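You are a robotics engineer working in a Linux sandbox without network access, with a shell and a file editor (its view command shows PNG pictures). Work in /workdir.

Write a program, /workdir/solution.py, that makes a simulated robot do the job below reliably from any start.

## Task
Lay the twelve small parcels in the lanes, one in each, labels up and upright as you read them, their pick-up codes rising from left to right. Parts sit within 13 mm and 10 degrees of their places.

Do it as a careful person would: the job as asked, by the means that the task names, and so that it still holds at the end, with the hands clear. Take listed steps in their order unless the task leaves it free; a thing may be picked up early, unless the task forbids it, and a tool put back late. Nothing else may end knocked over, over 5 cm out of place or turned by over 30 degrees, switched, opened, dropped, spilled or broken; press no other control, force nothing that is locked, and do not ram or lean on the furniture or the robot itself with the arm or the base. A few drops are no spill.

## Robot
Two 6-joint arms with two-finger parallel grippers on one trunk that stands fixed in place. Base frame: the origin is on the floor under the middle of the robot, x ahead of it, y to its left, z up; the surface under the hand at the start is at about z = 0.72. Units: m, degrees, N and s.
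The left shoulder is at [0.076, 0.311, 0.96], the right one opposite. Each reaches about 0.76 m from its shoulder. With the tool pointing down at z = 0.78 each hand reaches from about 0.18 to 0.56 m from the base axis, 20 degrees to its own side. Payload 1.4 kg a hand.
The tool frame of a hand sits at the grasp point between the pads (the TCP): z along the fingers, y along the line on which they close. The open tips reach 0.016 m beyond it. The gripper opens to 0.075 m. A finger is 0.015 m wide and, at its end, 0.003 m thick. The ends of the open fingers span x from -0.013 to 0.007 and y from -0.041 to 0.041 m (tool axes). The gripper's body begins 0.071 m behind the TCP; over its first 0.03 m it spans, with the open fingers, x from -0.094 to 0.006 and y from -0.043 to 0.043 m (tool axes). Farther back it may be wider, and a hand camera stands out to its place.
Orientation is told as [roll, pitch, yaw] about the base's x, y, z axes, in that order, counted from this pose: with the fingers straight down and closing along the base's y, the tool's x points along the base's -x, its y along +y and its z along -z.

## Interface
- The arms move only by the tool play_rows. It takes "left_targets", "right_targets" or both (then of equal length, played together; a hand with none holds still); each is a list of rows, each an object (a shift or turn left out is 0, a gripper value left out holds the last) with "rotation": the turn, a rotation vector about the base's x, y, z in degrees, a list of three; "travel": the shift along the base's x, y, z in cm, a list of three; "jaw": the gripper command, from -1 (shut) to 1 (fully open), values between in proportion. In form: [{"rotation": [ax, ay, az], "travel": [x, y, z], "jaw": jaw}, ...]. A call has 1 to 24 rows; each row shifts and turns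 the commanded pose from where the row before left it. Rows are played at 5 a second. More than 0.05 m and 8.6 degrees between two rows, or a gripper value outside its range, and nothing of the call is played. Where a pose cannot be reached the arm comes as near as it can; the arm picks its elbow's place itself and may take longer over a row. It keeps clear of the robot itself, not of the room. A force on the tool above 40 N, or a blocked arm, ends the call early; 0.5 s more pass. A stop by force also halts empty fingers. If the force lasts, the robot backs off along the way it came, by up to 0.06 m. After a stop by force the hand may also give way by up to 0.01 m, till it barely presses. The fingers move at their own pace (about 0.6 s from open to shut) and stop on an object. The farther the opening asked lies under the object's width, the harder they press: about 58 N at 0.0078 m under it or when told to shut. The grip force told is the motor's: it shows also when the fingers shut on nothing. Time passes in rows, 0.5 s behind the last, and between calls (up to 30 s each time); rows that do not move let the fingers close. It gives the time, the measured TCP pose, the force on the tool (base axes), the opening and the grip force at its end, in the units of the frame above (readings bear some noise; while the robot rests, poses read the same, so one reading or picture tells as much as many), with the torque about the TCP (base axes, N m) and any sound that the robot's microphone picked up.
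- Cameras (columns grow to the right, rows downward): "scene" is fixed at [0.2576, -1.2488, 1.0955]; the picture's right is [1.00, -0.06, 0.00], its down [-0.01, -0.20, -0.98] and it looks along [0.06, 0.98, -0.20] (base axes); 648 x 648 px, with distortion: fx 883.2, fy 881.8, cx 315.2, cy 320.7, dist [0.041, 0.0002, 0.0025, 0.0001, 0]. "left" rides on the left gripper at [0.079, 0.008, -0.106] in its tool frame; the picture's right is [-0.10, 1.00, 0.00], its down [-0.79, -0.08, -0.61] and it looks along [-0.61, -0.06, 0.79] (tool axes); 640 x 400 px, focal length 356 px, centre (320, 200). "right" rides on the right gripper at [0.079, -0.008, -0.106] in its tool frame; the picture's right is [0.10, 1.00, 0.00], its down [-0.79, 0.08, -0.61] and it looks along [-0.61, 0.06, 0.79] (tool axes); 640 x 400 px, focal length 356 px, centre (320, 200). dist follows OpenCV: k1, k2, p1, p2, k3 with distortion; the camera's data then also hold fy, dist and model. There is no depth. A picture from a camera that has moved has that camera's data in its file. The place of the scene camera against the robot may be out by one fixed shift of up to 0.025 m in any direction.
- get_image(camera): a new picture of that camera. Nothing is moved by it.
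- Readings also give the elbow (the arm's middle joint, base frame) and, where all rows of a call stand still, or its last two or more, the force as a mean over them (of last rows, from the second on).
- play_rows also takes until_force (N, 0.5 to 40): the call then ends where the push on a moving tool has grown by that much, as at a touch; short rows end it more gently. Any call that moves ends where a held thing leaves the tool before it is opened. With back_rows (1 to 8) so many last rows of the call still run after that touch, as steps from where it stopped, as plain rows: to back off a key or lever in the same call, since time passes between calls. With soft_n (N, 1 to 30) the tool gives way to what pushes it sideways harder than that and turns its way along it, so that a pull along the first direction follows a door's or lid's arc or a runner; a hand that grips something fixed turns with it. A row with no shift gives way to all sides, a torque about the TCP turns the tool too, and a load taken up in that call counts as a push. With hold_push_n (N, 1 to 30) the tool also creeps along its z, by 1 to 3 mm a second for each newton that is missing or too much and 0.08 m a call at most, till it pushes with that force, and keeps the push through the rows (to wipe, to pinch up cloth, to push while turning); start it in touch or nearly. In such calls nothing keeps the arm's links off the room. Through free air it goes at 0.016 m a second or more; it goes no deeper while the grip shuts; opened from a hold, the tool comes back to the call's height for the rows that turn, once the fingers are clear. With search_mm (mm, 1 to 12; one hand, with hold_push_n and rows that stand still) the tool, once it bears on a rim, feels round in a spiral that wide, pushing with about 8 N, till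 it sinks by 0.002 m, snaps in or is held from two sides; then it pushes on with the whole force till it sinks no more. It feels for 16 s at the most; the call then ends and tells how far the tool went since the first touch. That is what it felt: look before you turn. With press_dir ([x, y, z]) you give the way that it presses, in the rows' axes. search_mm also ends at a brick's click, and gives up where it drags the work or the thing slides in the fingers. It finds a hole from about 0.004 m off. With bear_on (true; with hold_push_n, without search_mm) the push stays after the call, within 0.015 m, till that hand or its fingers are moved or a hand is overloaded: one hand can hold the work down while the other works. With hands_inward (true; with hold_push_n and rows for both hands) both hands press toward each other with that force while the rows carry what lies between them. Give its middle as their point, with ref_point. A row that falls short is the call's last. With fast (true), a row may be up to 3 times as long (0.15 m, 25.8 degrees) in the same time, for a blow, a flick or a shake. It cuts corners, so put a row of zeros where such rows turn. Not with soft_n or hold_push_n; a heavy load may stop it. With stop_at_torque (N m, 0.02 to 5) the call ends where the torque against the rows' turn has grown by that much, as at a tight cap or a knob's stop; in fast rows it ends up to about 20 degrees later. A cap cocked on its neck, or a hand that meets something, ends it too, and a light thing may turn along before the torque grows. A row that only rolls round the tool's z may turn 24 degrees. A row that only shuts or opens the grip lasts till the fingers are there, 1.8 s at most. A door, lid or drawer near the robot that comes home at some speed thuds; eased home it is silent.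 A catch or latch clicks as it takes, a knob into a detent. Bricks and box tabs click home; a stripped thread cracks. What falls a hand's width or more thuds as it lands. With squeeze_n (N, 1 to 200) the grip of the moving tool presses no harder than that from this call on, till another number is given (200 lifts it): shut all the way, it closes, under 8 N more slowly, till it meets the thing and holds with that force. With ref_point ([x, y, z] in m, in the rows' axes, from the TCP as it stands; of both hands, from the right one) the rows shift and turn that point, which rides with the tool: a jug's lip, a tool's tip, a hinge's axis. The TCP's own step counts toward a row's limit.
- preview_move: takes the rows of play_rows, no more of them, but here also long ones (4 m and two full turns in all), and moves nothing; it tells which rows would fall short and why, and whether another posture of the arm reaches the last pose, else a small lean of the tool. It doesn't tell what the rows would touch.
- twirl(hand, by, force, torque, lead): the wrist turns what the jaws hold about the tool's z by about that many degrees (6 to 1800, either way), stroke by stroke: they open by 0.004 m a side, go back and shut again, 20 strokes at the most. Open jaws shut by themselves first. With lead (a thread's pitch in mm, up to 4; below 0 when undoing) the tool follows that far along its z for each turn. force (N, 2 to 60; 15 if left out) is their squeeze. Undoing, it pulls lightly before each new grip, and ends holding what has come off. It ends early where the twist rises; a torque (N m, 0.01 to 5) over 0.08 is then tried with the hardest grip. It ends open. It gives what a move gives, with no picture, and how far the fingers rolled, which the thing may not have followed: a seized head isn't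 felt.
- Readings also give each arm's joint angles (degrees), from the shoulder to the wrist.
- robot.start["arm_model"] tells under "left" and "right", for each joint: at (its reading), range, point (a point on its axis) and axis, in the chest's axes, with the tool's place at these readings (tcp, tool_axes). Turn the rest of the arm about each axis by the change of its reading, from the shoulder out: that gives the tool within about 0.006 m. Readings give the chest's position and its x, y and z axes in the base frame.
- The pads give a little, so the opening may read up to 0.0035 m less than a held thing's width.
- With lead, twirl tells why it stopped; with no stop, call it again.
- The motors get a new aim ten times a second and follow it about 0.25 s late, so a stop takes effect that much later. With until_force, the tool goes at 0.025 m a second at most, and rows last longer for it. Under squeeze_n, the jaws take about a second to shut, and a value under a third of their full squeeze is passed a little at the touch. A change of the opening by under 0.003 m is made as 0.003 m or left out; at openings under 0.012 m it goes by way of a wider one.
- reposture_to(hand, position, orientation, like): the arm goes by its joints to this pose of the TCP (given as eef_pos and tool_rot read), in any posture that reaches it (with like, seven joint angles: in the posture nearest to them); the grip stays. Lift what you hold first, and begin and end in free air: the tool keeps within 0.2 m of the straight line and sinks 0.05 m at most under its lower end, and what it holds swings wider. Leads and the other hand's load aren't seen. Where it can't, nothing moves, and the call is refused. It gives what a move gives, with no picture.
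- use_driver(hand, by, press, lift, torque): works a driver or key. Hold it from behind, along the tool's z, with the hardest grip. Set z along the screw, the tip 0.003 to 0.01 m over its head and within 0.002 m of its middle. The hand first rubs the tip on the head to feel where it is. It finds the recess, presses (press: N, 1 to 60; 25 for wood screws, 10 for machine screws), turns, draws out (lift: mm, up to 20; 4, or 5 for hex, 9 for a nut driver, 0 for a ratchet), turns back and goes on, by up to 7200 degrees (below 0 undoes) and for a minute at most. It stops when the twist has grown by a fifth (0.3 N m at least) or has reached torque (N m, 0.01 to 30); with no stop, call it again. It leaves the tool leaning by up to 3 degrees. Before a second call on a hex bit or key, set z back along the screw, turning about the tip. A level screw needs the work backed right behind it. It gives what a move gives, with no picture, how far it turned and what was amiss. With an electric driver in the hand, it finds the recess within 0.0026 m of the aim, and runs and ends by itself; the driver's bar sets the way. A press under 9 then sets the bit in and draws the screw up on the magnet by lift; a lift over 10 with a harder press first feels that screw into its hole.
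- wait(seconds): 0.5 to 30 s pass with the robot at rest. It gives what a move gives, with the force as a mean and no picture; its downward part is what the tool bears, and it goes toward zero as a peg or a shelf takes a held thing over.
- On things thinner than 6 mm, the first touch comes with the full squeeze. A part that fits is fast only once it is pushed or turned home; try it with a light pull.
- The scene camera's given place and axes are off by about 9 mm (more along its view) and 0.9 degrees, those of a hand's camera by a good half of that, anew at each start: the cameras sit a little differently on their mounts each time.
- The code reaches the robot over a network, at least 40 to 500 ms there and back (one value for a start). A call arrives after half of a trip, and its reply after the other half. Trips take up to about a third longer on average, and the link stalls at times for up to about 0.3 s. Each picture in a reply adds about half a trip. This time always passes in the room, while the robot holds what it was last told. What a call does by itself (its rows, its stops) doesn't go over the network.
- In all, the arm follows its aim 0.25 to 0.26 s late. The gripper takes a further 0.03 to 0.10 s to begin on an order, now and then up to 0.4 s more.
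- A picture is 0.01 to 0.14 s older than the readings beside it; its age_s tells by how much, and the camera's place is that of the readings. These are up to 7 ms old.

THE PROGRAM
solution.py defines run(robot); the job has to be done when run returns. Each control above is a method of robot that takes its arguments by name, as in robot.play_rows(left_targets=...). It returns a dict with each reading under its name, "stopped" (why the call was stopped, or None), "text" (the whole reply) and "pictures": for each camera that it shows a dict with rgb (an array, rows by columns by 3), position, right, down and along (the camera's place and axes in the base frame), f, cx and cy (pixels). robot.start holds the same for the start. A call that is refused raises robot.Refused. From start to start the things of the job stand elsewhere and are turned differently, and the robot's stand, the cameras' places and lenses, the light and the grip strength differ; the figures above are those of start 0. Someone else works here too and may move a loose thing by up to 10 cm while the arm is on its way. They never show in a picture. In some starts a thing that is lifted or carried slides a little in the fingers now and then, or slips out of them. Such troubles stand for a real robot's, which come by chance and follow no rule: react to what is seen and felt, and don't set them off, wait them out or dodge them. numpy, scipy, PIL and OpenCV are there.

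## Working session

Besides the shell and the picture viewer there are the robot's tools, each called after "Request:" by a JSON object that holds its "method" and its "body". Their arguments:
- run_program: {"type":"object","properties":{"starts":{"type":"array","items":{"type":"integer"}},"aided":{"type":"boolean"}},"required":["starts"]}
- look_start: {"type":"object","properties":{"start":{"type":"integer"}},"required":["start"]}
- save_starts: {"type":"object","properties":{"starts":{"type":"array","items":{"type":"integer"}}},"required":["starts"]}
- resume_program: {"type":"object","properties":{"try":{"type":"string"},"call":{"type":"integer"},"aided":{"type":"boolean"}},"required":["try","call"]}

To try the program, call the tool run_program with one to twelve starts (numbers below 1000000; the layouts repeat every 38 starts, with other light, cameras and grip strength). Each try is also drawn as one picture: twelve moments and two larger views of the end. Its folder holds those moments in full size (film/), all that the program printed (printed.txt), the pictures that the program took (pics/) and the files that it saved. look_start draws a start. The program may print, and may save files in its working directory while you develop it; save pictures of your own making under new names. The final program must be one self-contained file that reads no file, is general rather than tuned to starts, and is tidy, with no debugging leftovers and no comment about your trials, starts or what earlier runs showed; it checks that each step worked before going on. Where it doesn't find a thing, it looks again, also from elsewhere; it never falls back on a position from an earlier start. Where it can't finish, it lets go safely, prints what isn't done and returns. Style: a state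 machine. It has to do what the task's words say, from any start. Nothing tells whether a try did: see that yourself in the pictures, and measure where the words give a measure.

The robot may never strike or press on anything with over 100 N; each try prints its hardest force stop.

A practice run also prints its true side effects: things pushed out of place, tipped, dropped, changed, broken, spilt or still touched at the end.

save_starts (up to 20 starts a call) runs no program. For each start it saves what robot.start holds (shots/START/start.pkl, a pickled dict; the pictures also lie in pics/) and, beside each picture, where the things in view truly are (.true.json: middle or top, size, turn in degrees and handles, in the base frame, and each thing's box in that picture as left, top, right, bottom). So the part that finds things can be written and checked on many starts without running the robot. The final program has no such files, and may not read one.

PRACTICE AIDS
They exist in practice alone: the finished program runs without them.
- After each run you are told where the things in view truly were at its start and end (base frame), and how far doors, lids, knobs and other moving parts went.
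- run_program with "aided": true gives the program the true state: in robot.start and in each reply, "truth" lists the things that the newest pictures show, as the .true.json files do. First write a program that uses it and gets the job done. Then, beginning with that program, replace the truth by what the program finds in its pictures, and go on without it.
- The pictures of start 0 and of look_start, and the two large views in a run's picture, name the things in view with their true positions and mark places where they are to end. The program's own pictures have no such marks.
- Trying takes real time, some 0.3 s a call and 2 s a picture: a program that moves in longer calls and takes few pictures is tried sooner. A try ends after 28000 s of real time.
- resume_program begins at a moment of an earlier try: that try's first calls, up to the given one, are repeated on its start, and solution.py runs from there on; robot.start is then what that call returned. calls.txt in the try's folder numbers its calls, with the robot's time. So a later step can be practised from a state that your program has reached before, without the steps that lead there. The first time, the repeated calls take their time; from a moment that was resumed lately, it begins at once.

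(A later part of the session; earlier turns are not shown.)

```bash
cd /workdir && cat src/60_job.py
```

```text
# ----------------------------------------------------------------------------
# The job, as a state machine
# ----------------------------------------------------------------------------

# Survey stations of the left hand, mirrored for the right one: the point looked at (x, y),
# the hand's yaw, pitch and roll, and the camera's distance.
STATIONS = [(-0.14, 0.45, -40, 12, 0, 0.28), (-0.09, 0.38, -20, 0, 0, 0.28),
            (0.06, 0.38, 0, 12, 0, 0.28), (-0.10, 0.38, 55, 0, 0, 0.30),
            (-0.18, 0.32, 40, 12, 0, 0.28), (-0.25, 0.32, 0, 12, 0, 0.31),
            (-0.15, 0.32, -20, 18, 0, 0.31), (-0.02, 0.30, 0, -25, 0, 0.28),
            (-0.10, 0.22, 0, 5, -22, 0.32), (-0.21, 0.23, 40, 18, 0, 0.31),
            (-0.23, 0.19, 0, 12, 0, 0.31), (0.04, 0.13, 0, 0, 0, 0.28),
            (0.00, 0.08, -40, 18, 0, 0.31), (-0.10, 0.08, -65, -5, 0, 0.29)]
LOW_LABELS, HIGH_LABELS = 0.041, 0.072   # on the floor, and on another parcel
PEERING_GAP = 0.013    # fingers this close hide little of a picture
PAD_GIVE = 0.001
HOVER = 0.070          # of the grasp point over a seat, with the fingertips above any parcel
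FOR_GRASP = (0.0035, 0.0013, 0.0025)   # how near the hand has to be, along its axes
FOR_RELEASE = (0.0020, 0.0015, 0.0025)


class State(enum.Enum):
    ORIENT = enum.auto()
    SURVEY = enum.auto()
    CHOOSE = enum.auto()
    LIFT_OUT = enum.auto()
    INSPECT = enum.auto()
    PICK_UP = enum.auto()
    HAND_OVER = enum.auto()
    ROUTE = enum.auto()
    SET_DOWN = enum.auto()
    CHECK = enum.auto()
    RECOVER = enum.auto()
    FINISH = enum.auto()


MOST_VISITS = {State.ORIENT: 3, State.SURVEY: 20, State.CHOOSE: 90, State.RECOVER: 20}


class Job:
    def __init__(self, robot):
        self.arms = Arms(robot)
        self.first_views = [View(hand, robot.start["pictures"][hand], self.arms.gap(hand))
                            for hand in SIDE]
        self.calibrated = False
        self.parcels = []
        self.lost = []            # parcels that the last survey did not find again
        self.blocked = []         # what was felt in the way since the last survey
        self.failures = []        # grasps and releases (hand, pose) that went wrong
        self.surveyed = False     # nothing has been touched since the last survey
        self.parcel = self.grip = self.seat = None   # the move in hand
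        self.aim = None           # the grasp or release that it has come to
        self.hold = None          # the held parcel's pose in the hand
        self.visits = collections.Counter()

    def run(self):
        state = State.ORIENT
        while state is not State.FINISH and self.visits[state] < MOST_VISITS.get(state, math.inf):
            self.visits[state] += 1
            note(self, state.name)
            try:
                state = getattr(self, state.name.lower())()
            except (Stopped, self.arms.robot.Refused) as reason:
                print(f"{state.name} ended early: {reason}")
                note(self, 'STOP', reason)
                state = State.RECOVER
        self.finish()

    # -- what is known --

    def space(self):
        space = Space(self.arms.calibration, self.parcels + self.lost + self.blocked, self.failures)
        return space if self.hold is None else space.without(self.parcel)

    def lane_of(self, parcel):
        """Its rank among the codes read so far; a middle lane while its own is unread."""
        if parcel.code is None:
            return LANES // 2
        return sum(other.code is not None and other.code < parcel.code
                   for other in self.parcels + self.lost)

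    def in_place(self, parcel):
        if parcel.code is None or not parcel.face_up or not parcel.flat:
            return False
        distance, angle = apart(lane_seat(self.lane_of(parcel)), parcel.seat)
        return distance < 0.009 and angle < 6

    def setbacks(self, parcel):
        return sum(parcel.covers(pose[:3, 3], 0.02) for _, pose in self.failures)

    def holds(self, hand):
        shut = self.arms.reading[hand + "_gripper_force"] > SQUEEZE / 4
        return shut and -0.012 < self.arms.gap(hand) - self.parcel.size[1] < 0.006

    # -- moving about --

    def way(self, hand, pose):
        """The legs by which a hand goes up, if it is low, across, and down to a pose that is low."""
        here, load = self.arms.pose(hand), ()
        if self.hold is not None and hand == self.grip.hand:
            load = np.c_[apply(self.hold, CORNERS * self.parcel.size), np.zeros(len(CORNERS))]
        over = raised(pose) if is_low(pose) else pose
        across = self.space().way(hand, raised(here), over, self.arms.gap(hand), load)
        legs = [line(here, raised(here)), across] if is_low(here) else [across[1:]]
        return legs + [line(over, pose)] if is_low(pose) else legs

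    def go(self, hand, pose, gap=None):
        self.arms.move(hand, *self.way(hand, pose), gap=gap)

    def go_both(self, poses, gap):
        rows = {hand: self.arms.rows(hand, self.way(hand, pose), BRISK)
                for hand, pose in poses.items()}
        for own in rows.values():
            own[0]["jaw"] = jaw_for(gap)
        self.arms.play(rows)

    def rest_pose(self, hand):
        return self.arms.calibration.base @ shift(0.29, 0.44 * SIDE[hand], 0.95)

    def park(self, hand):
        if apart(self.arms.pose(hand), self.rest_pose(hand))[0] > 0.03:
            self.go(hand, self.rest_pose(hand))

    def withdraw(self, hand):
        """Opens a hand that is stretched out sideways and draws it back."""
        self.arms.set_gap(hand, WIDEST)
        here = self.arms.pose(hand)
        self.arms.move(hand, line(here, here @ shift(z=STAND_OFF)), stride=2 * SLOW)

    def free(self, hand):
        """Takes an empty hand slowly away from whatever it is near or has caught."""
        arms, here = self.arms, self.arms.pose(hand)
        if here[2, 2] < 0.5:
            return self.withdraw(hand)
        if arms.reading[hand + "_gripper_force"] > 2 and arms.gap(hand) > PEERING_GAP:
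            arms.set_gap(hand, arms.gap(hand) + 2 * LEAST_PLAY)
        if is_low(here):
            arms.move(hand, line(here, raised(here)), stride=SLOW)

    # -- looking --

    def sweep(self, aside):
        """Takes both cameras through the survey stations; returns their pictures."""
        views, resting = [], {hand: self.rest_pose(hand) for hand in SIDE}
        self.go_both(resting, PEERING_GAP)
        for stations in zip(STATIONS, reversed(STATIONS)):
            poses = {}
            for (hand, side), (x, y, yaw, pitch, roll, distance) in zip(SIDE.items(), stations):
                target = x + aside / 2, side * y + aside, 0.035
                pose = self.space().viewpoint(hand, target, side * yaw, pitch, side * roll, distance)
                if pose is not None:
                    poses[hand] = pose
            if poses:
                self.go_both(poses, PEERING_GAP)
                views += [self.arms.look(hand) for hand in poses]
        self.go_both(resting, PEERING_GAP)
        return views

    def calibrate(self, views):
        self.calibrated = self.arms.calibration.fit(views + self.first_views)
        note(self, 'calibration', self.calibrated, self.arms.calibration.values)
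        for view in views:
            view.hide_gripper(self.arms.calibration.mount(view.hand), 6)
        return self.calibrated

    def look_at(self, hand, parcel, yaw):
        """Takes a picture of a lying parcel; returns it, or None if the hand cannot."""
        pose = self.space().viewpoint(hand, parcel.mark, yaw, distance=0.21 if parcel.face_up else 0.28)
        if pose is None:
            return None
        self.go(hand, pose, WIDEST)
        return self.arms.look(hand)

    def look_closer(self, parcel):
        """Two more pictures of a parcel, by the hand on its side."""
        hand = "left" if parcel.pose[1, 3] > self.arms.calibration.base[1, 3] else "right"
        views = [self.look_at(hand, parcel, yaw) for yaw in (-25, 25)]
        self.park(hand)
        return [view for view in views if view is not None]

    def follow(self, view):
        """Brings the chosen parcel's pose up to date; tells whether the view shows it."""
        parcel = self.parcel
        if not parcel.face_up:
            pose, _, share = fit_box({view: brown(view)}, parcel.pose, parcel.size, 0.0001)
            note(self, 'box', share, relative(parcel.pose, pose) * MM)
            if share > 0.55:
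                parcel.pose = pose
            return share > 0.55
        label = follow_label(view, parcel.code, parcel.pose @ parcel.label)
        note(self, 'label', label is not None and relative(parcel.pose @ parcel.label, label) * MM)
        if label is not None:
            parcel.locate(label, trust=0.5)
        return label is not None

    def sight(self):
        """Looks for the chosen parcel from where the hand is and, failing that, from elsewhere."""
        hand = self.grip.hand
        if self.follow(self.arms.look(hand)):
            return True
        view = self.look_at(hand, self.parcel, heading(self.arms.pose(hand)))
        return view is not None and self.follow(view)

    def review_hold(self):
        """Looks at the label between the fingers, as the parcel may have slid."""
        hand, parcel = self.grip.hand, self.parcel
        view, mount = self.arms.look(hand), self.arms.calibration.mount(hand)
        view.hide_gripper(mount, 0, fingers=())
        here = view.pose @ inverse(mount)
        expected = here @ self.hold @ parcel.label
        label = held_label(view, parcel.code, expected)
        note(self, 'held', label is not None and relative(expected, label) * MM, self.arms.gap(hand))
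        if label is not None and (apart(expected, label) > np.array([0.003, 3.5])).any():
            self.hold = squared(inverse(here) @ label @ inverse(parcel.label))

    # -- grasps and releases --

    def stance(self):
        """Aims at the chosen parcel; returns the pose above the grasp and the opening for it."""
        hand, parcel, grip = self.grip.hand, self.parcel, self.grip.over_seat(self.parcel)
        self.aim, gap = (hand, parcel.seat @ grip), parcel.size[1] + 2 * LEAST_PLAY
        spare = self.space().without(parcel).room(hand, self.aim[1][None], gap)[1][0] - 0.002
        return parcel.seat @ shift(z=HOVER - grip[2, 3]) @ grip, gap + 2 * np.clip(spare, 0, 0.005)

    def release_pose(self):
        """The hand's pose that lays the held parcel level on its seat, or as nearly as the arm can."""
        tilted = np.array([self.lying() @ turn("y", tilt) for tilt in sorted(range(-30, 31, 3), key=abs)])
        bottoms = apply(tilted, CORNERS * self.parcel.size)[..., 2].min(axis=1)
        tilted[:, 2, 3] += self.seat[2, 3] + 0.001 - bottoms
        poses = tilted @ inverse(self.hold)
        turning, clearance = Space(self.arms.calibration, []).room(self.grip.hand, poses, self.parcel.size[1])
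        return poses[np.argmax((turning > 1) & (clearance > -0.004))]

    def lying(self):
        """The held parcel's pose once it is on its seat."""
        return self.seat @ shift(z=self.parcel.size[2] / 2) @ turn("x", 0 if self.hold[2, 2] > 0 else 180)

    def let_go(self):
        """Opens the fingers just enough; where something keeps them from it, a little higher."""
        arms, hand, width = self.arms, self.grip.hand, self.parcel.size[1]
        for _ in range(3):
            arms.set_gap(hand, width + 2 * LEAST_PLAY)
            if arms.gap(hand) > width + LEAST_PLAY:
                return True
            note(self, 'jam', arms.gap(hand), width)
            arms.set_gap(hand, 0.0)
            arms.move(hand, [shift(z=0.004) @ arms.pose(hand)], stride=SLOW)
        return False

    # -- states --

    def orient(self):
        """Finds the rack roughly."""
        self.arms.calibration = Calibration()
        for x, pitch in ((0.27, 0), (0.33, 0), (0.27, 15), (0.36, -12)):
            self.arms.play({hand: self.arms.rows(hand, [line(
                self.arms.pose(hand), shift(x, 0.28 * side, 0.28) @ turn("y", pitch))], BRISK)
                for hand, side in SIDE.items()})
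            views = [self.arms.look(hand) for hand in SIDE]
            rack = locate_rack(views)
            if rack is not None:
                self.first_views += views
                self.arms.calibration = Calibration(*rack)
                return State.SURVEY
        return State.FINISH

    def survey(self):
        """Finds all parcels; while some are missing it looks again, from other places."""
        known = {parcel.code: parcel for parcel in self.parcels + self.lost if parcel.code}
        self.parcel, self.aim, self.blocked, views, labels = None, None, [], [], []
        for attempt in range(3):
            fresh = self.sweep(0.02 * ((self.visits[State.SURVEY] + attempt) % 3 - 1))
            if not self.calibrated and not self.calibrate(fresh):
                return State.ORIENT
            views += fresh
            labels += labels_at(fresh, LOW_LABELS)
            self.parcels = find_parcels(views, labels, known)
            if len(self.parcels) < LANES:
                labels += labels_at(fresh, HIGH_LABELS)
                self.parcels = find_parcels(views, labels, known)
            closer = [view for parcel in self.parcels if parcel.sightings == 1 and parcel.code not in known
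                      for view in self.look_closer(parcel)]
            if closer:
                views += closer
                labels += labels_at(closer, LOW_LABELS)
                self.parcels = find_parcels(views, labels, known)
            note(self, 'parcels', self.parcels)
            if len(self.parcels) == LANES:
                break
        missing = [parcel for parcel in known.values() if parcel not in self.parcels]
        self.lost, self.surveyed = missing[:LANES - len(self.parcels)], True
        return State.CHOOSE

    def choose(self):
        """Picks the next move; parcels that keep giving trouble are left for last."""
        self.aim = None
        for patience in (2, 6):
            waiting = [parcel for parcel in self.parcels
                       if not self.in_place(parcel) and self.setbacks(parcel) < patience]
            for self.parcel in waiting:
                if self.parcel.pose[0, 3] > RACK_BACK and clasp(self.space(), self.parcel):
                    return State.LIFT_OUT
            move = next_move(self.space(), self.parcels, waiting, self.lane_of)
            if move is not None:
                self.parcel, self.grip, self.seat = move
                note(self, 'move', self.parcel.code, self.parcel.pose[:3, 3], round(heading(self.parcel.pose)), self.grip, self.seat is not None and (self.seat[:3, 3].round(3), round(heading(self.seat))))
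                return State.INSPECT
        return State.FINISH if self.surveyed else State.SURVEY

    def lift_out(self):
        """Clasps a parcel that lies too near the wall for a grip, and brings it forward."""
        arms, parcel = self.arms, self.parcel
        poses, seat = clasp(self.space(), parcel)
        self.aim, self.surveyed = ("right", poses["right"]), False
        self.go_both({hand: shift(z=CLASP_LIFT) @ pose for hand, pose in poses.items()}, 0.0)
        for hand, pose in poses.items():
            arms.settle(hand, shift(z=CLASP_LIFT) @ pose, FOR_GRASP)
            if arms.feel_way(hand, pose, FOR_GRASP) > 0.008:
                return State.RECOVER
        path = [parcel.seat, shift(z=CLASP_LIFT) @ parcel.seat, shift(z=CLASP_LIFT) @ seat, seat]
        arms.carry_between(parcel.pose[:3, 3], np.array(path)[:, :3, 3])
        note(self, 'parted', [between(poses[hand], arms.pose(hand)) * MM for hand in SIDE], arms.reading['text'])
        return State.SURVEY

    def inspect(self):
        """Looks at the parcel from right above it, as it may have been moved."""
        hand, parcel, before = self.grip.hand, self.parcel, self.parcel.pose
        misplaced = not self.in_place(parcel)
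        self.park(other_hand(hand))
        above, gap = self.stance()
        self.go(hand, self.space().vantage(hand, above, parcel.mark, gap), gap)
        if not self.sight():
            self.failures.append(self.aim)
            return State.SURVEY
        changed = (abs(relative(before, parcel.pose)) > [0.01, 0.006, 0.006, 6, 8, 4]).any()
        return State.CHOOSE if changed or (misplaced and self.in_place(parcel)) else State.PICK_UP

    def pick_up(self):
        arms, hand, parcel = self.arms, self.grip.hand, self.parcel
        above, gap = self.stance()
        self.surveyed, grasp = False, self.aim[1]
        if is_low(arms.pose(hand)) or apart(arms.pose(hand), above)[0] < 0.02:
            arms.move(hand, [above], stride=2 * SLOW)
        else:
            self.go(hand, above, gap)
        arms.settle(hand, above, FOR_GRASP)
        if arms.feel_way(hand, grasp, FOR_GRASP) > 0.008:
            return State.RECOVER
        arms.set_gap(hand, 0.0)
        note(self, 'shut', relative(grasp, arms.pose(hand)) * MM, arms.gap(hand), arms.reading[hand + '_gripper_force'])
        if not self.holds(hand):
            return State.RECOVER
        parcel.size[1] = arms.gap(hand) + PAD_GIVE
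        self.aim, self.hold = None, squared(inverse(arms.pose(hand)) @ parcel.pose)
        arms.move(hand, line(grasp, raised(shift(z=0.03) @ grasp)), stride=2 * SLOW)
        if not self.holds(hand):
            return State.RECOVER
        return State.SET_DOWN if parcel.face_up else State.HAND_OVER

    def hand_over(self):
        """Turns a parcel label up: the other hand takes it by the opposite face."""
        arms, parcel, giver = self.arms, self.parcel, self.grip.hand
        taker = other_hand(giver)
        taking = Grip(taker, 0, -GRIP_OFFSET, -18)
        poses = meeting(self.space(), parcel, self.grip, taking)
        if poses is None:
            return State.RECOVER
        self.go(giver, poses[0])
        self.go(taker, poses[1] @ shift(z=STAND_OFF), WIDEST)
        if not self.holds(giver):
            return State.RECOVER
        parcel.pose = arms.pose(giver) @ self.hold
        labels = spot_labels(arms.look(taker), parcel.pose @ shift(z=parcel.size[2] / 2), (0.18, 0.12))
        note(self, 'read', [(l, c, relative(parcel.pose @ parcel.label, p) * MM) for l, c, p in labels])
        if labels:
            _, parcel.code, label = max(labels, key=lambda found: found[0])
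            parcel.pose = label @ inverse(parcel.label)
            self.hold = squared(inverse(arms.pose(giver)) @ parcel.pose)
        facing = 0 if parcel.pose[:3, 0] @ poses[1][:3, 0] > 0 else 180
        taking = Grip(taker, facing, taking.offset, taking.pitch)
        grasp = parcel.pose @ shift(z=-parcel.size[2] / 2) @ taking.over_seat(parcel)
        note(self, 'grasp', between(poses[1], grasp) * MM)
        near = grasp @ shift(z=0.045)
        arms.move(taker, line(arms.pose(taker), near), stride=SLOW)
        arms.settle(taker, near, FOR_GRASP)
        if arms.feel_way(taker, grasp, FOR_GRASP) > 0.008:
            return State.RECOVER
        arms.set_gap(taker, 0.0)
        note(self, 'taken', between(grasp, arms.pose(taker)) * MM, arms.gap(taker), arms.gap(giver))
        if not self.holds(taker):
            return State.RECOVER
        self.grip, self.hold = taking, squared(inverse(arms.pose(taker)) @ parcel.pose)
        self.withdraw(giver)
        self.park(giver)
        return State.ROUTE

    def route(self):
        """Finds a seat for the parcel in hand."""
        direct = self.parcel.code is not None and self.hold[2, 2] > 0
        costs, seats = routes(self.space(), self.parcel, self.lane_of(self.parcel), direct)
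        index = GRIPS.index(self.grip)
        self.seat = seats[index]
        note(self, 'onward', costs[index], self.seat[:3, 3], heading(self.seat))
        return State.SET_DOWN if costs[index] < np.inf else State.FINISH

    def set_down(self):
        arms, hand, parcel = self.arms, self.grip.hand, self.parcel
        self.aim = hand, self.release_pose()
        self.go(hand, raised(self.aim[1]))
        if not self.holds(hand):
            return State.RECOVER
        if parcel.code is not None and self.hold[2, 2] > 0:
            self.review_hold()
        release = self.release_pose()
        above = shift(z=0.018) @ release
        arms.move(hand, line(arms.pose(hand), raised(release)), line(raised(release), above),
                  stride=1.5 * SLOW)
        arms.settle(hand, above, FOR_RELEASE)
        short = arms.feel_way(hand, release, FOR_GRASP)
        note(self, 'down', between(release, arms.pose(hand)) * MM, arms.reading[hand + '_contact_force'])
        if short > 0.012 or not self.holds(hand) or not self.let_go():
            self.blocked.append(Parcel(self.lying(), parcel.size, parcel.carton))
            return State.RECOVER
        parcel.pose, self.hold, self.aim = self.lying(), None, None
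        return State.CHECK

    def check(self):
        """Lifts the open hand off the parcel and sees where it has come to lie."""
        hand, here = self.grip.hand, self.arms.pose(self.grip.hand)
        above = raised(here, self.seat[2, 3] + HOVER)
        vantage = self.space().vantage(hand, above, self.parcel.mark, self.arms.gap(hand))
        self.arms.move(hand, line(here, above), line(above, vantage), stride=1.5 * SLOW)
        unknown = self.blocked or (self.parcel.face_up and self.parcel.code is None)
        return State.SURVEY if unknown or not self.sight() else State.CHOOSE

    def recover(self):
        """Frees the empty hands; a parcel that is still held is laid down elsewhere."""
        if self.aim is not None:
            self.failures.append(self.aim)
        if self.hold is not None and not self.holds(self.grip.hand):
            self.hold = None
        self.aim, self.surveyed = None, False
        hands = sorted(SIDE, reverse=self.visits[State.RECOVER] % 2 == 0)   # one may bar the other
        for hand in hands:
            if self.hold is None or hand != self.grip.hand:
                self.free(hand)
                self.park(hand)
        if self.hold is not None:
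            return State.ROUTE
        return State.SURVEY if self.calibrated else State.ORIENT

    def finish(self):
        """Lays down what is still held, clears the hands away and tells what is left undone."""
        if self.hold is not None:
            hand, here = self.grip.hand, self.arms.pose(self.grip.hand)
            with contextlib.suppress(Stopped, self.arms.robot.Refused):
                self.arms.feel_way(hand, shift(z=LEAST_GRASP - here[2, 3]) @ here, FOR_GRASP)
                self.let_go()
            self.parcel.pose, self.hold = self.arms.pose(hand) @ self.hold, None
        for hand in SIDE:
            with contextlib.suppress(Stopped, self.arms.robot.Refused):
                self.park(hand)
        undone = ["".join(map(str, parcel.code or "unread")) for parcel in self.parcels
                  if not self.in_place(parcel)]
        if undone:
            print("Not in place:", ", ".join(undone))
        if len(self.parcels) < LANES:
            print(f"{LANES - len(self.parcels)} of the parcels were not found.")
        elif not undone:
            print("All parcels lie in their lanes.")


def squared(hold):
    """A parcel's pose in the hand once the fingers have centred it and turned it square."""
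    across = np.array([0.0, np.sign(hold[1, 1]), 0.0])
    along = hold[:3, 0] * [1, 0, 1] / math.hypot(hold[0, 0], hold[2, 0])
    pose = shift(hold[0, 3], 0, hold[2, 3])
    pose[:3, :3] = np.c_[along, across, np.cross(along, across)]
    return pose


def run(robot):
    Job(robot).run()
```

```bash
cd /workdir && cat dev/debug.py dev/lib.py dev/build.py dev/ed.py dev/brief.sh dev/show.py dev/t_plan.py; ls; ls runs 2>/dev/null | head -80
```

```text
# DEBUG
import pickle, time
MM = np.array([1e3, 1e3, 1e3, 1, 1, 1])
np.set_printoptions(precision=1, suppress=True, linewidth=250)
_T0 = time.time(); _LOG = open('notes.txt', 'w'); _PICS = []; _CALLS = [0]
def note(job, *a):
    arms = getattr(job, 'arms', job)
    if a[0] == 'parcels':
        a = ('parcels', len(a[1]), ''.join('\n        %s%s n=%d %s yaw %.1f tilt %.0f %s' % (''.join(map(str, p.code or '?')), 'c' * int(p.carton), p.sightings, p.pose[:3, 3] * 1e3, heading(p.pose), math.degrees(math.acos(min(1, max(-1, p.pose[2, 2])))), p.size * 1e3) for p in sorted(a[1], key=lambda p: p.code or (9,))))
    with np.printoptions(precision=3 if a[0] in ('calibration', 'move', 'onward') else 1):
        print('%4d %4.0f %6.1f' % (_CALLS[0], time.time() - _T0, arms.reading.get('t', 0)), *[round(float(x), 4) if isinstance(x, (float, np.floating)) else x for x in a], file=_LOG, flush=True)
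    if a[0] in ('INSPECT', 'SURVEY', 'PICK_UP', 'CHECK', 'CHOOSE', 'SET_DOWN', 'HAND_OVER', 'RECOVER', 'LIFT_OUT'):
        with open('states.pkl', 'ab') as f:
            pickle.dump(dict(call=_CALLS[0], state=a[0], values=arms.calibration.values, guess=arms.calibration.guess, parcels=[(p.pose, p.size.copy(), p.carton, p.code, p.slant) for p in job.parcels],
                             chosen=job.parcels.index(job.parcel) if job.parcel in job.parcels else None, grip=job.grip and tuple(vars(job.grip).values()), seat=job.seat, hold=job.hold), f)
class _Spy:
    def __init__(s, r): s._r = r; s.start = s.last = r.start; s.Refused = r.Refused
    def __getattr__(s, n):
        def call(**k):
            _CALLS[0] += 1
            r = getattr(s._r, n)(**k)
            if n == 'get_image':
                p = dict(r['pictures'][k['camera']]); p['rgb'] = cv2.imencode('.jpg', p['rgb'], [cv2.IMWRITE_JPEG_QUALITY, 97, cv2.IMWRITE_JPEG_SAMPLING_FACTOR, cv2.IMWRITE_JPEG_SAMPLING_FACTOR_444])[1]
                with open('views.pkl', 'ab') as f: pickle.dump((_CALLS[0], k['camera'], p, s.last[k['camera'] + '_finger_gap']), f)
            else:
                s.last = r
                odd = [l for l in r['text'].split('\n') if any(w in l for w in ('reach', 'sound', 'short', 'thud', 'left the', 'stopp', 'slid', 'slip'))]
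                if odd or r['stopped']: print('   !', _CALLS[0], r['stopped'], odd, file=_LOG, flush=True)
            return r
        return call
def run(robot):
    Job(_Spy(robot)).run()
import glob,pickle,sys,time
for _f in sorted(glob.glob('/workdir/src/[1-9]*.py')): exec(compile(open(_f).read(),_f,'exec'))
np.set_printoptions(precision=2,suppress=True,linewidth=220)
def load_views(run):
    L=pickle.load(open(f'/workdir/runs/{run}/log.pkl','rb'))
    V=[View(e['h'],e['pic'],e['read'][e['h']+'_finger_gap']) for e in L]
    for v,e in zip(V,L): v.tag=e['tag']
    return V
def sheet(ims,cols,name='a',scale=1):
    ims=[np.clip(np.nan_to_num(i),0,255).astype(np.uint8) for i in ims]
    ims=[cv2.cvtColor(i,cv2.COLOR_GRAY2BGR) if i.ndim==2 else i[...,::-1] for i in ims]
    ims+=[np.zeros_like(ims[0])]*(-len(ims)%cols)
    m=np.vstack([np.hstack(ims[i:i+cols]) for i in range(0,len(ims),cols)])
    cv2.imwrite(f'/workdir/tmp/{name}.png',cv2.resize(m,None,fx=scale,fy=scale,interpolation=cv2.INTER_AREA if scale<1 else cv2.INTER_CUBIC))
def load_cal(run):
    V=[v for v in load_views(run) if v.tag!='first']+start_views(run)
    vals,guess,sl=pickle.load(open(f'/workdir/runs/{run}/cal.pkl','rb'))
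    C=Calibration(*guess[:2]);C.adopt(vals)
    for v,s in zip(V,sl):
        v.slack=s;v.place(C);v.hide_gripper(C.mount(v.hand),10)
    return C,V

def start_views(run):
    S=pickle.load(open(f'/workdir/shots/{run.split("start")[1]}/start.pkl','rb'))
    return [View(h,S['pictures'][h],S[h+'_finger_gap']) for h in SIDE]
import json
RACKS={24:(.47,0),7:(.57,.05),9:(.62,0),26:(.57,.15),28:(.47,-.05),35:(.47,.05)}
def truth(k):
    d=json.load(open(f'/workdir/shots/{k}/pics/000_scene.true.json'));X,Y=RACKS[k%38];out=[]
    for t in d['things']:
        c=t['centre'];out.append(dict(x=c[0]-X,y=c[1]-Y,top=t['foot_top_z'][1]-.72,yaw=wrap(t['yaw']+90),size=t['size'],down=t['tilt']>90))
    return out
def grid(w,h,step):
    a,b=np.meshgrid((np.arange(w)-(w-1)/2)*step,(np.arange(h)-(h-1)/2)*step)
    return np.dstack([-b,-a,0*a])
def run_views(run):
    out={}
    with open(f'/workdir/runs/{run}/views.pkl','rb') as f:
        while True:
            try: n,h,p,g=pickle.load(f)
            except EOFError: break
            out[n]=(h,p,g)
    return out
def run_states(run):
    out=[]
    with open(f'/workdir/runs/{run}/states.pkl','rb') as f:
        while True:
            try: out.append(pickle.load(f))
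            except EOFError: return out
def run_state(run,n,full=False):
    S=[s for s in run_states(run) if s['call']<=n][-1];C=Calibration(*S['guess'][:2]);C.adopt(S['values'])
    return (C,[Parcel(*p) for p in S['parcels']])+((S,) if full else ())
def note(*a): pass
MM=np.array([1e3,1e3,1e3,1,1,1])
def get_view(VV,n,C,margin=6):
    h,p,g=VV[n];p=dict(p);p['rgb']=cv2.imdecode(p['rgb'],1);v=View(h,p,g);v.place(C);v.hide_gripper(C.mount(h),margin);return v
def overlay(v,P):
    im=v.rgb.copy();im[np.isnan(v.grey)]//=2
    for p in P:
        c=v.pixels(apply(p.pose,CORNERS*p.size)).astype(int)
        for i,j in itertools.combinations(range(8),2):
            if bin(i^j).count('1')==1 and (c[[i,j]]!=-9).all(): cv2.line(im,tuple(c[i].tolist()),tuple(c[j].tolist()),(0,255,0),1)
        if p.face_up:
            c=v.pixels(apply(p.pose@p.label,np.array([[1,1,0],[1,-1,0],[-1,-1,0],[-1,1,0]])*[.0145,.021,0])).astype(np.int32)
            cv2.polylines(im,[c],True,(255,0,255),1)
    return im
def wrap(d): return (d+180.)%360.-180.
CODES=[tuple(map(int,str(c))) for c in (7012,7021,7035,7053,7102,7120,7146,7208,7280,7304,7340,7415)]
def surveys(run):
    """(first call, last call, state after) of each survey"""
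    S=run_states(run);return [(a['call'],b['call'],b) for a,b in zip(S,S[1:]) if a['state']=='SURVEY' and b['state']=='CHOOSE']
def survey_views(run,k,VV=None):
    VV=VV or run_views(run);a,b,S=surveys(run)[k];C=Calibration(*S['guess'][:2]);C.adopt(S['values'])
    return C,[get_view(VV,n,C) for n in VV if a<n<=b and (n+2 not in VV or VV[n+2][0]!=VV[n][0] or n+1 in VV)],[Parcel(*p) for p in S['parcels']]
def cs(c): return ''.join(map(str,c or '?'))
import glob,sys,re
src='\n\n'.join(open(f).read().strip('\n')+'\n' for f in sorted(glob.glob('/workdir/src/[0-9]*.py')))
if 'final' in sys.argv:
    src=re.sub(r'(?m)^ *note\(.*\n','',src)
else: src+=open('/workdir/dev/debug.py').read()
open('/workdir/solution.py','w').write(src);compile(src,'s','exec');print(len(src.split('\n')),'lines')
def sub(path, old, new):
    path='/workdir/src/'+[f for f in __import__('os').listdir('/workdir/src') if f.startswith(str(path))][0]
    s=open(path).read(); assert s.count(old)==1,(path,old,s.count(old)); open(path,'w').write(s.replace(old,new))
def cut(path, start, end, new):
    path='/workdir/src/'+[f for f in __import__('os').listdir('/workdir/src') if f.startswith(str(path))][0]
    s=open(path).read(); a=s.index(start); b=s.index(end,a) if end else len(s); open(path,'w').write(s[:a]+new+s[b:])
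#!/bin/bash
# compact log
grep -v -E '  sway|  settle| (PICK_UP|SET_DOWN|CHECK|CHOOSE|INSPECT|HAND_OVER|ROUTE)$' runs/$1/notes.txt | grep -v '^  0\.\|^ *-\?[0-9]\.[0-9]* ' | sed -E "s/Grip\(hand='(.)[a-z]*', facing=/G(\1 /; s/offset=//; s/pitch=//; s/array//; s/np.float64//; s/\(7, (.), (.), (.)\)/7\1\2\3/g; s/  +/ /g" | cut -c1-170
exec(open('/workdir/dev/lib.py').read())
run=sys.argv[1];VV=run_views(run);ims=[]
for n in map(int,sys.argv[2:]):
    n=min(k for k in VV if k>=n);C,P=run_state(run,n-1);v=get_view(VV,n,C,6);im=overlay(v,P);cv2.putText(im,'%d gap %.1f'%(n,v.gap*1e3),(5,390),0,.7,(255,255,0),2);ims.append(im)
    h=v.pose@inverse(C.mount(v.hand));print(n,v.hand,h[:3,3]*1e3,v.joints)
sheet(ims,2)
import sys; sys.path.insert(0,'/workdir/dev')
from lib import *
for k in map(int,sys.argv[1:]):
    vals,guess,sl=pickle.load(open(f'/workdir/runs/007_start{k}/cal.pkl','rb'));C=Calibration(*guess[:2]);C.adopt(vals)
    P=[Parcel(*p) for p in pickle.load(open(f'runs/007_start{k}/parcels.pkl','rb'))];t=time.time()
    print('start',k,C.values[:2]);S=Space(C,P)
    for p in P:
        if p.pose[0,3]>RACK_BACK:
            r=clasp(S,p);print('  clasp',r and [(h,T[:3,3],C.joints(h,T)) for h,T in r[0].items()],r and r[1][:3,3])
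            if r: p.pose=r[1]@shift(z=p.size[2]/2)
    S=Space(C,P)
    for p,c in zip(sorted([p for p in P if p.code is None],key=lambda p:p.size[2]),[(7,1,0,2),(7,2,0,8)]):
        c0=grip_costs(S.without(p),p,p.seat[None])[0];c0[[g.offset<=0 for g in GRIPS]]=np.inf;g=GRIPS[c0.argmin()]
        tk=Grip('left' if g.hand=='right' else 'right',0,-GRIP_OFFSET,-18);m=meeting(S.without(p),p,g,tk)
        p.code=c;p.pose=levelled(p.pose)
        c1=[routes(S,p,5)[0][GRIPS.index(Grip(tk.hand,f,tk.offset,tk.pitch))] for f in (0,180)]
        print('  flip',g,c0.min().round(2),m and m[0][:3,3],np.round(c1,1))
    order=sorted(P,key=lambda p:p.code);log=[]
    for step in range(40):
        todo=[p for p in order if apart(p.seat,lane_seat(order.index(p)))[0]>.005 or abs(heading(p.pose))>5]
        if not todo: break
        S=Space(C,P);mv=next_move(S,P,todo,order.index)
        if mv is None: print('  STUCK',[p.code for p in todo]);break
        p,g,n=mv;cs=[grip_costs(S.without(p),p,s[None])[0][GRIPS.index(g)] for s in (p.seat,n)];p.pose=n@shift(z=p.size[2]/2)
        log.append('%s %s%d/%+d/%d>%s %.1f %.1f'%(''.join(map(str,p.code)),g.hand[0],g.facing,g.offset*1e3,g.pitch,'L%d'%round(5.5-n[1,3]/.072) if n[2,3]>0 else '(%.2f %.2f %d)'%(*n[:2,3],heading(n)),*cs))
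    print('  ',len(log),'t %.0f'%(time.time()-t),' | '.join(log))
dev
notes.txt
pics
runs
shots
solution.py
src
start0
tmp
002_start0
004_start7
005_start24
005_start7
005_start9
006_start6
007_start0
007_start15
007_start19
007_start20
007_start21
007_start22
007_start26
007_start28
007_start32
007_start33
007_start35
007_start4
008_start24
009_start24
010_start24
010_start26
010_start28
010_start35
010_start7
010_start9
011_start35
012_start1
012_start2
012_start3
012_start35
013_start10
013_start11
013_start12
013_start13
013_start14
013_start16
013_start17
013_start18
013_start23
013_start35
013_start5
013_start8
```

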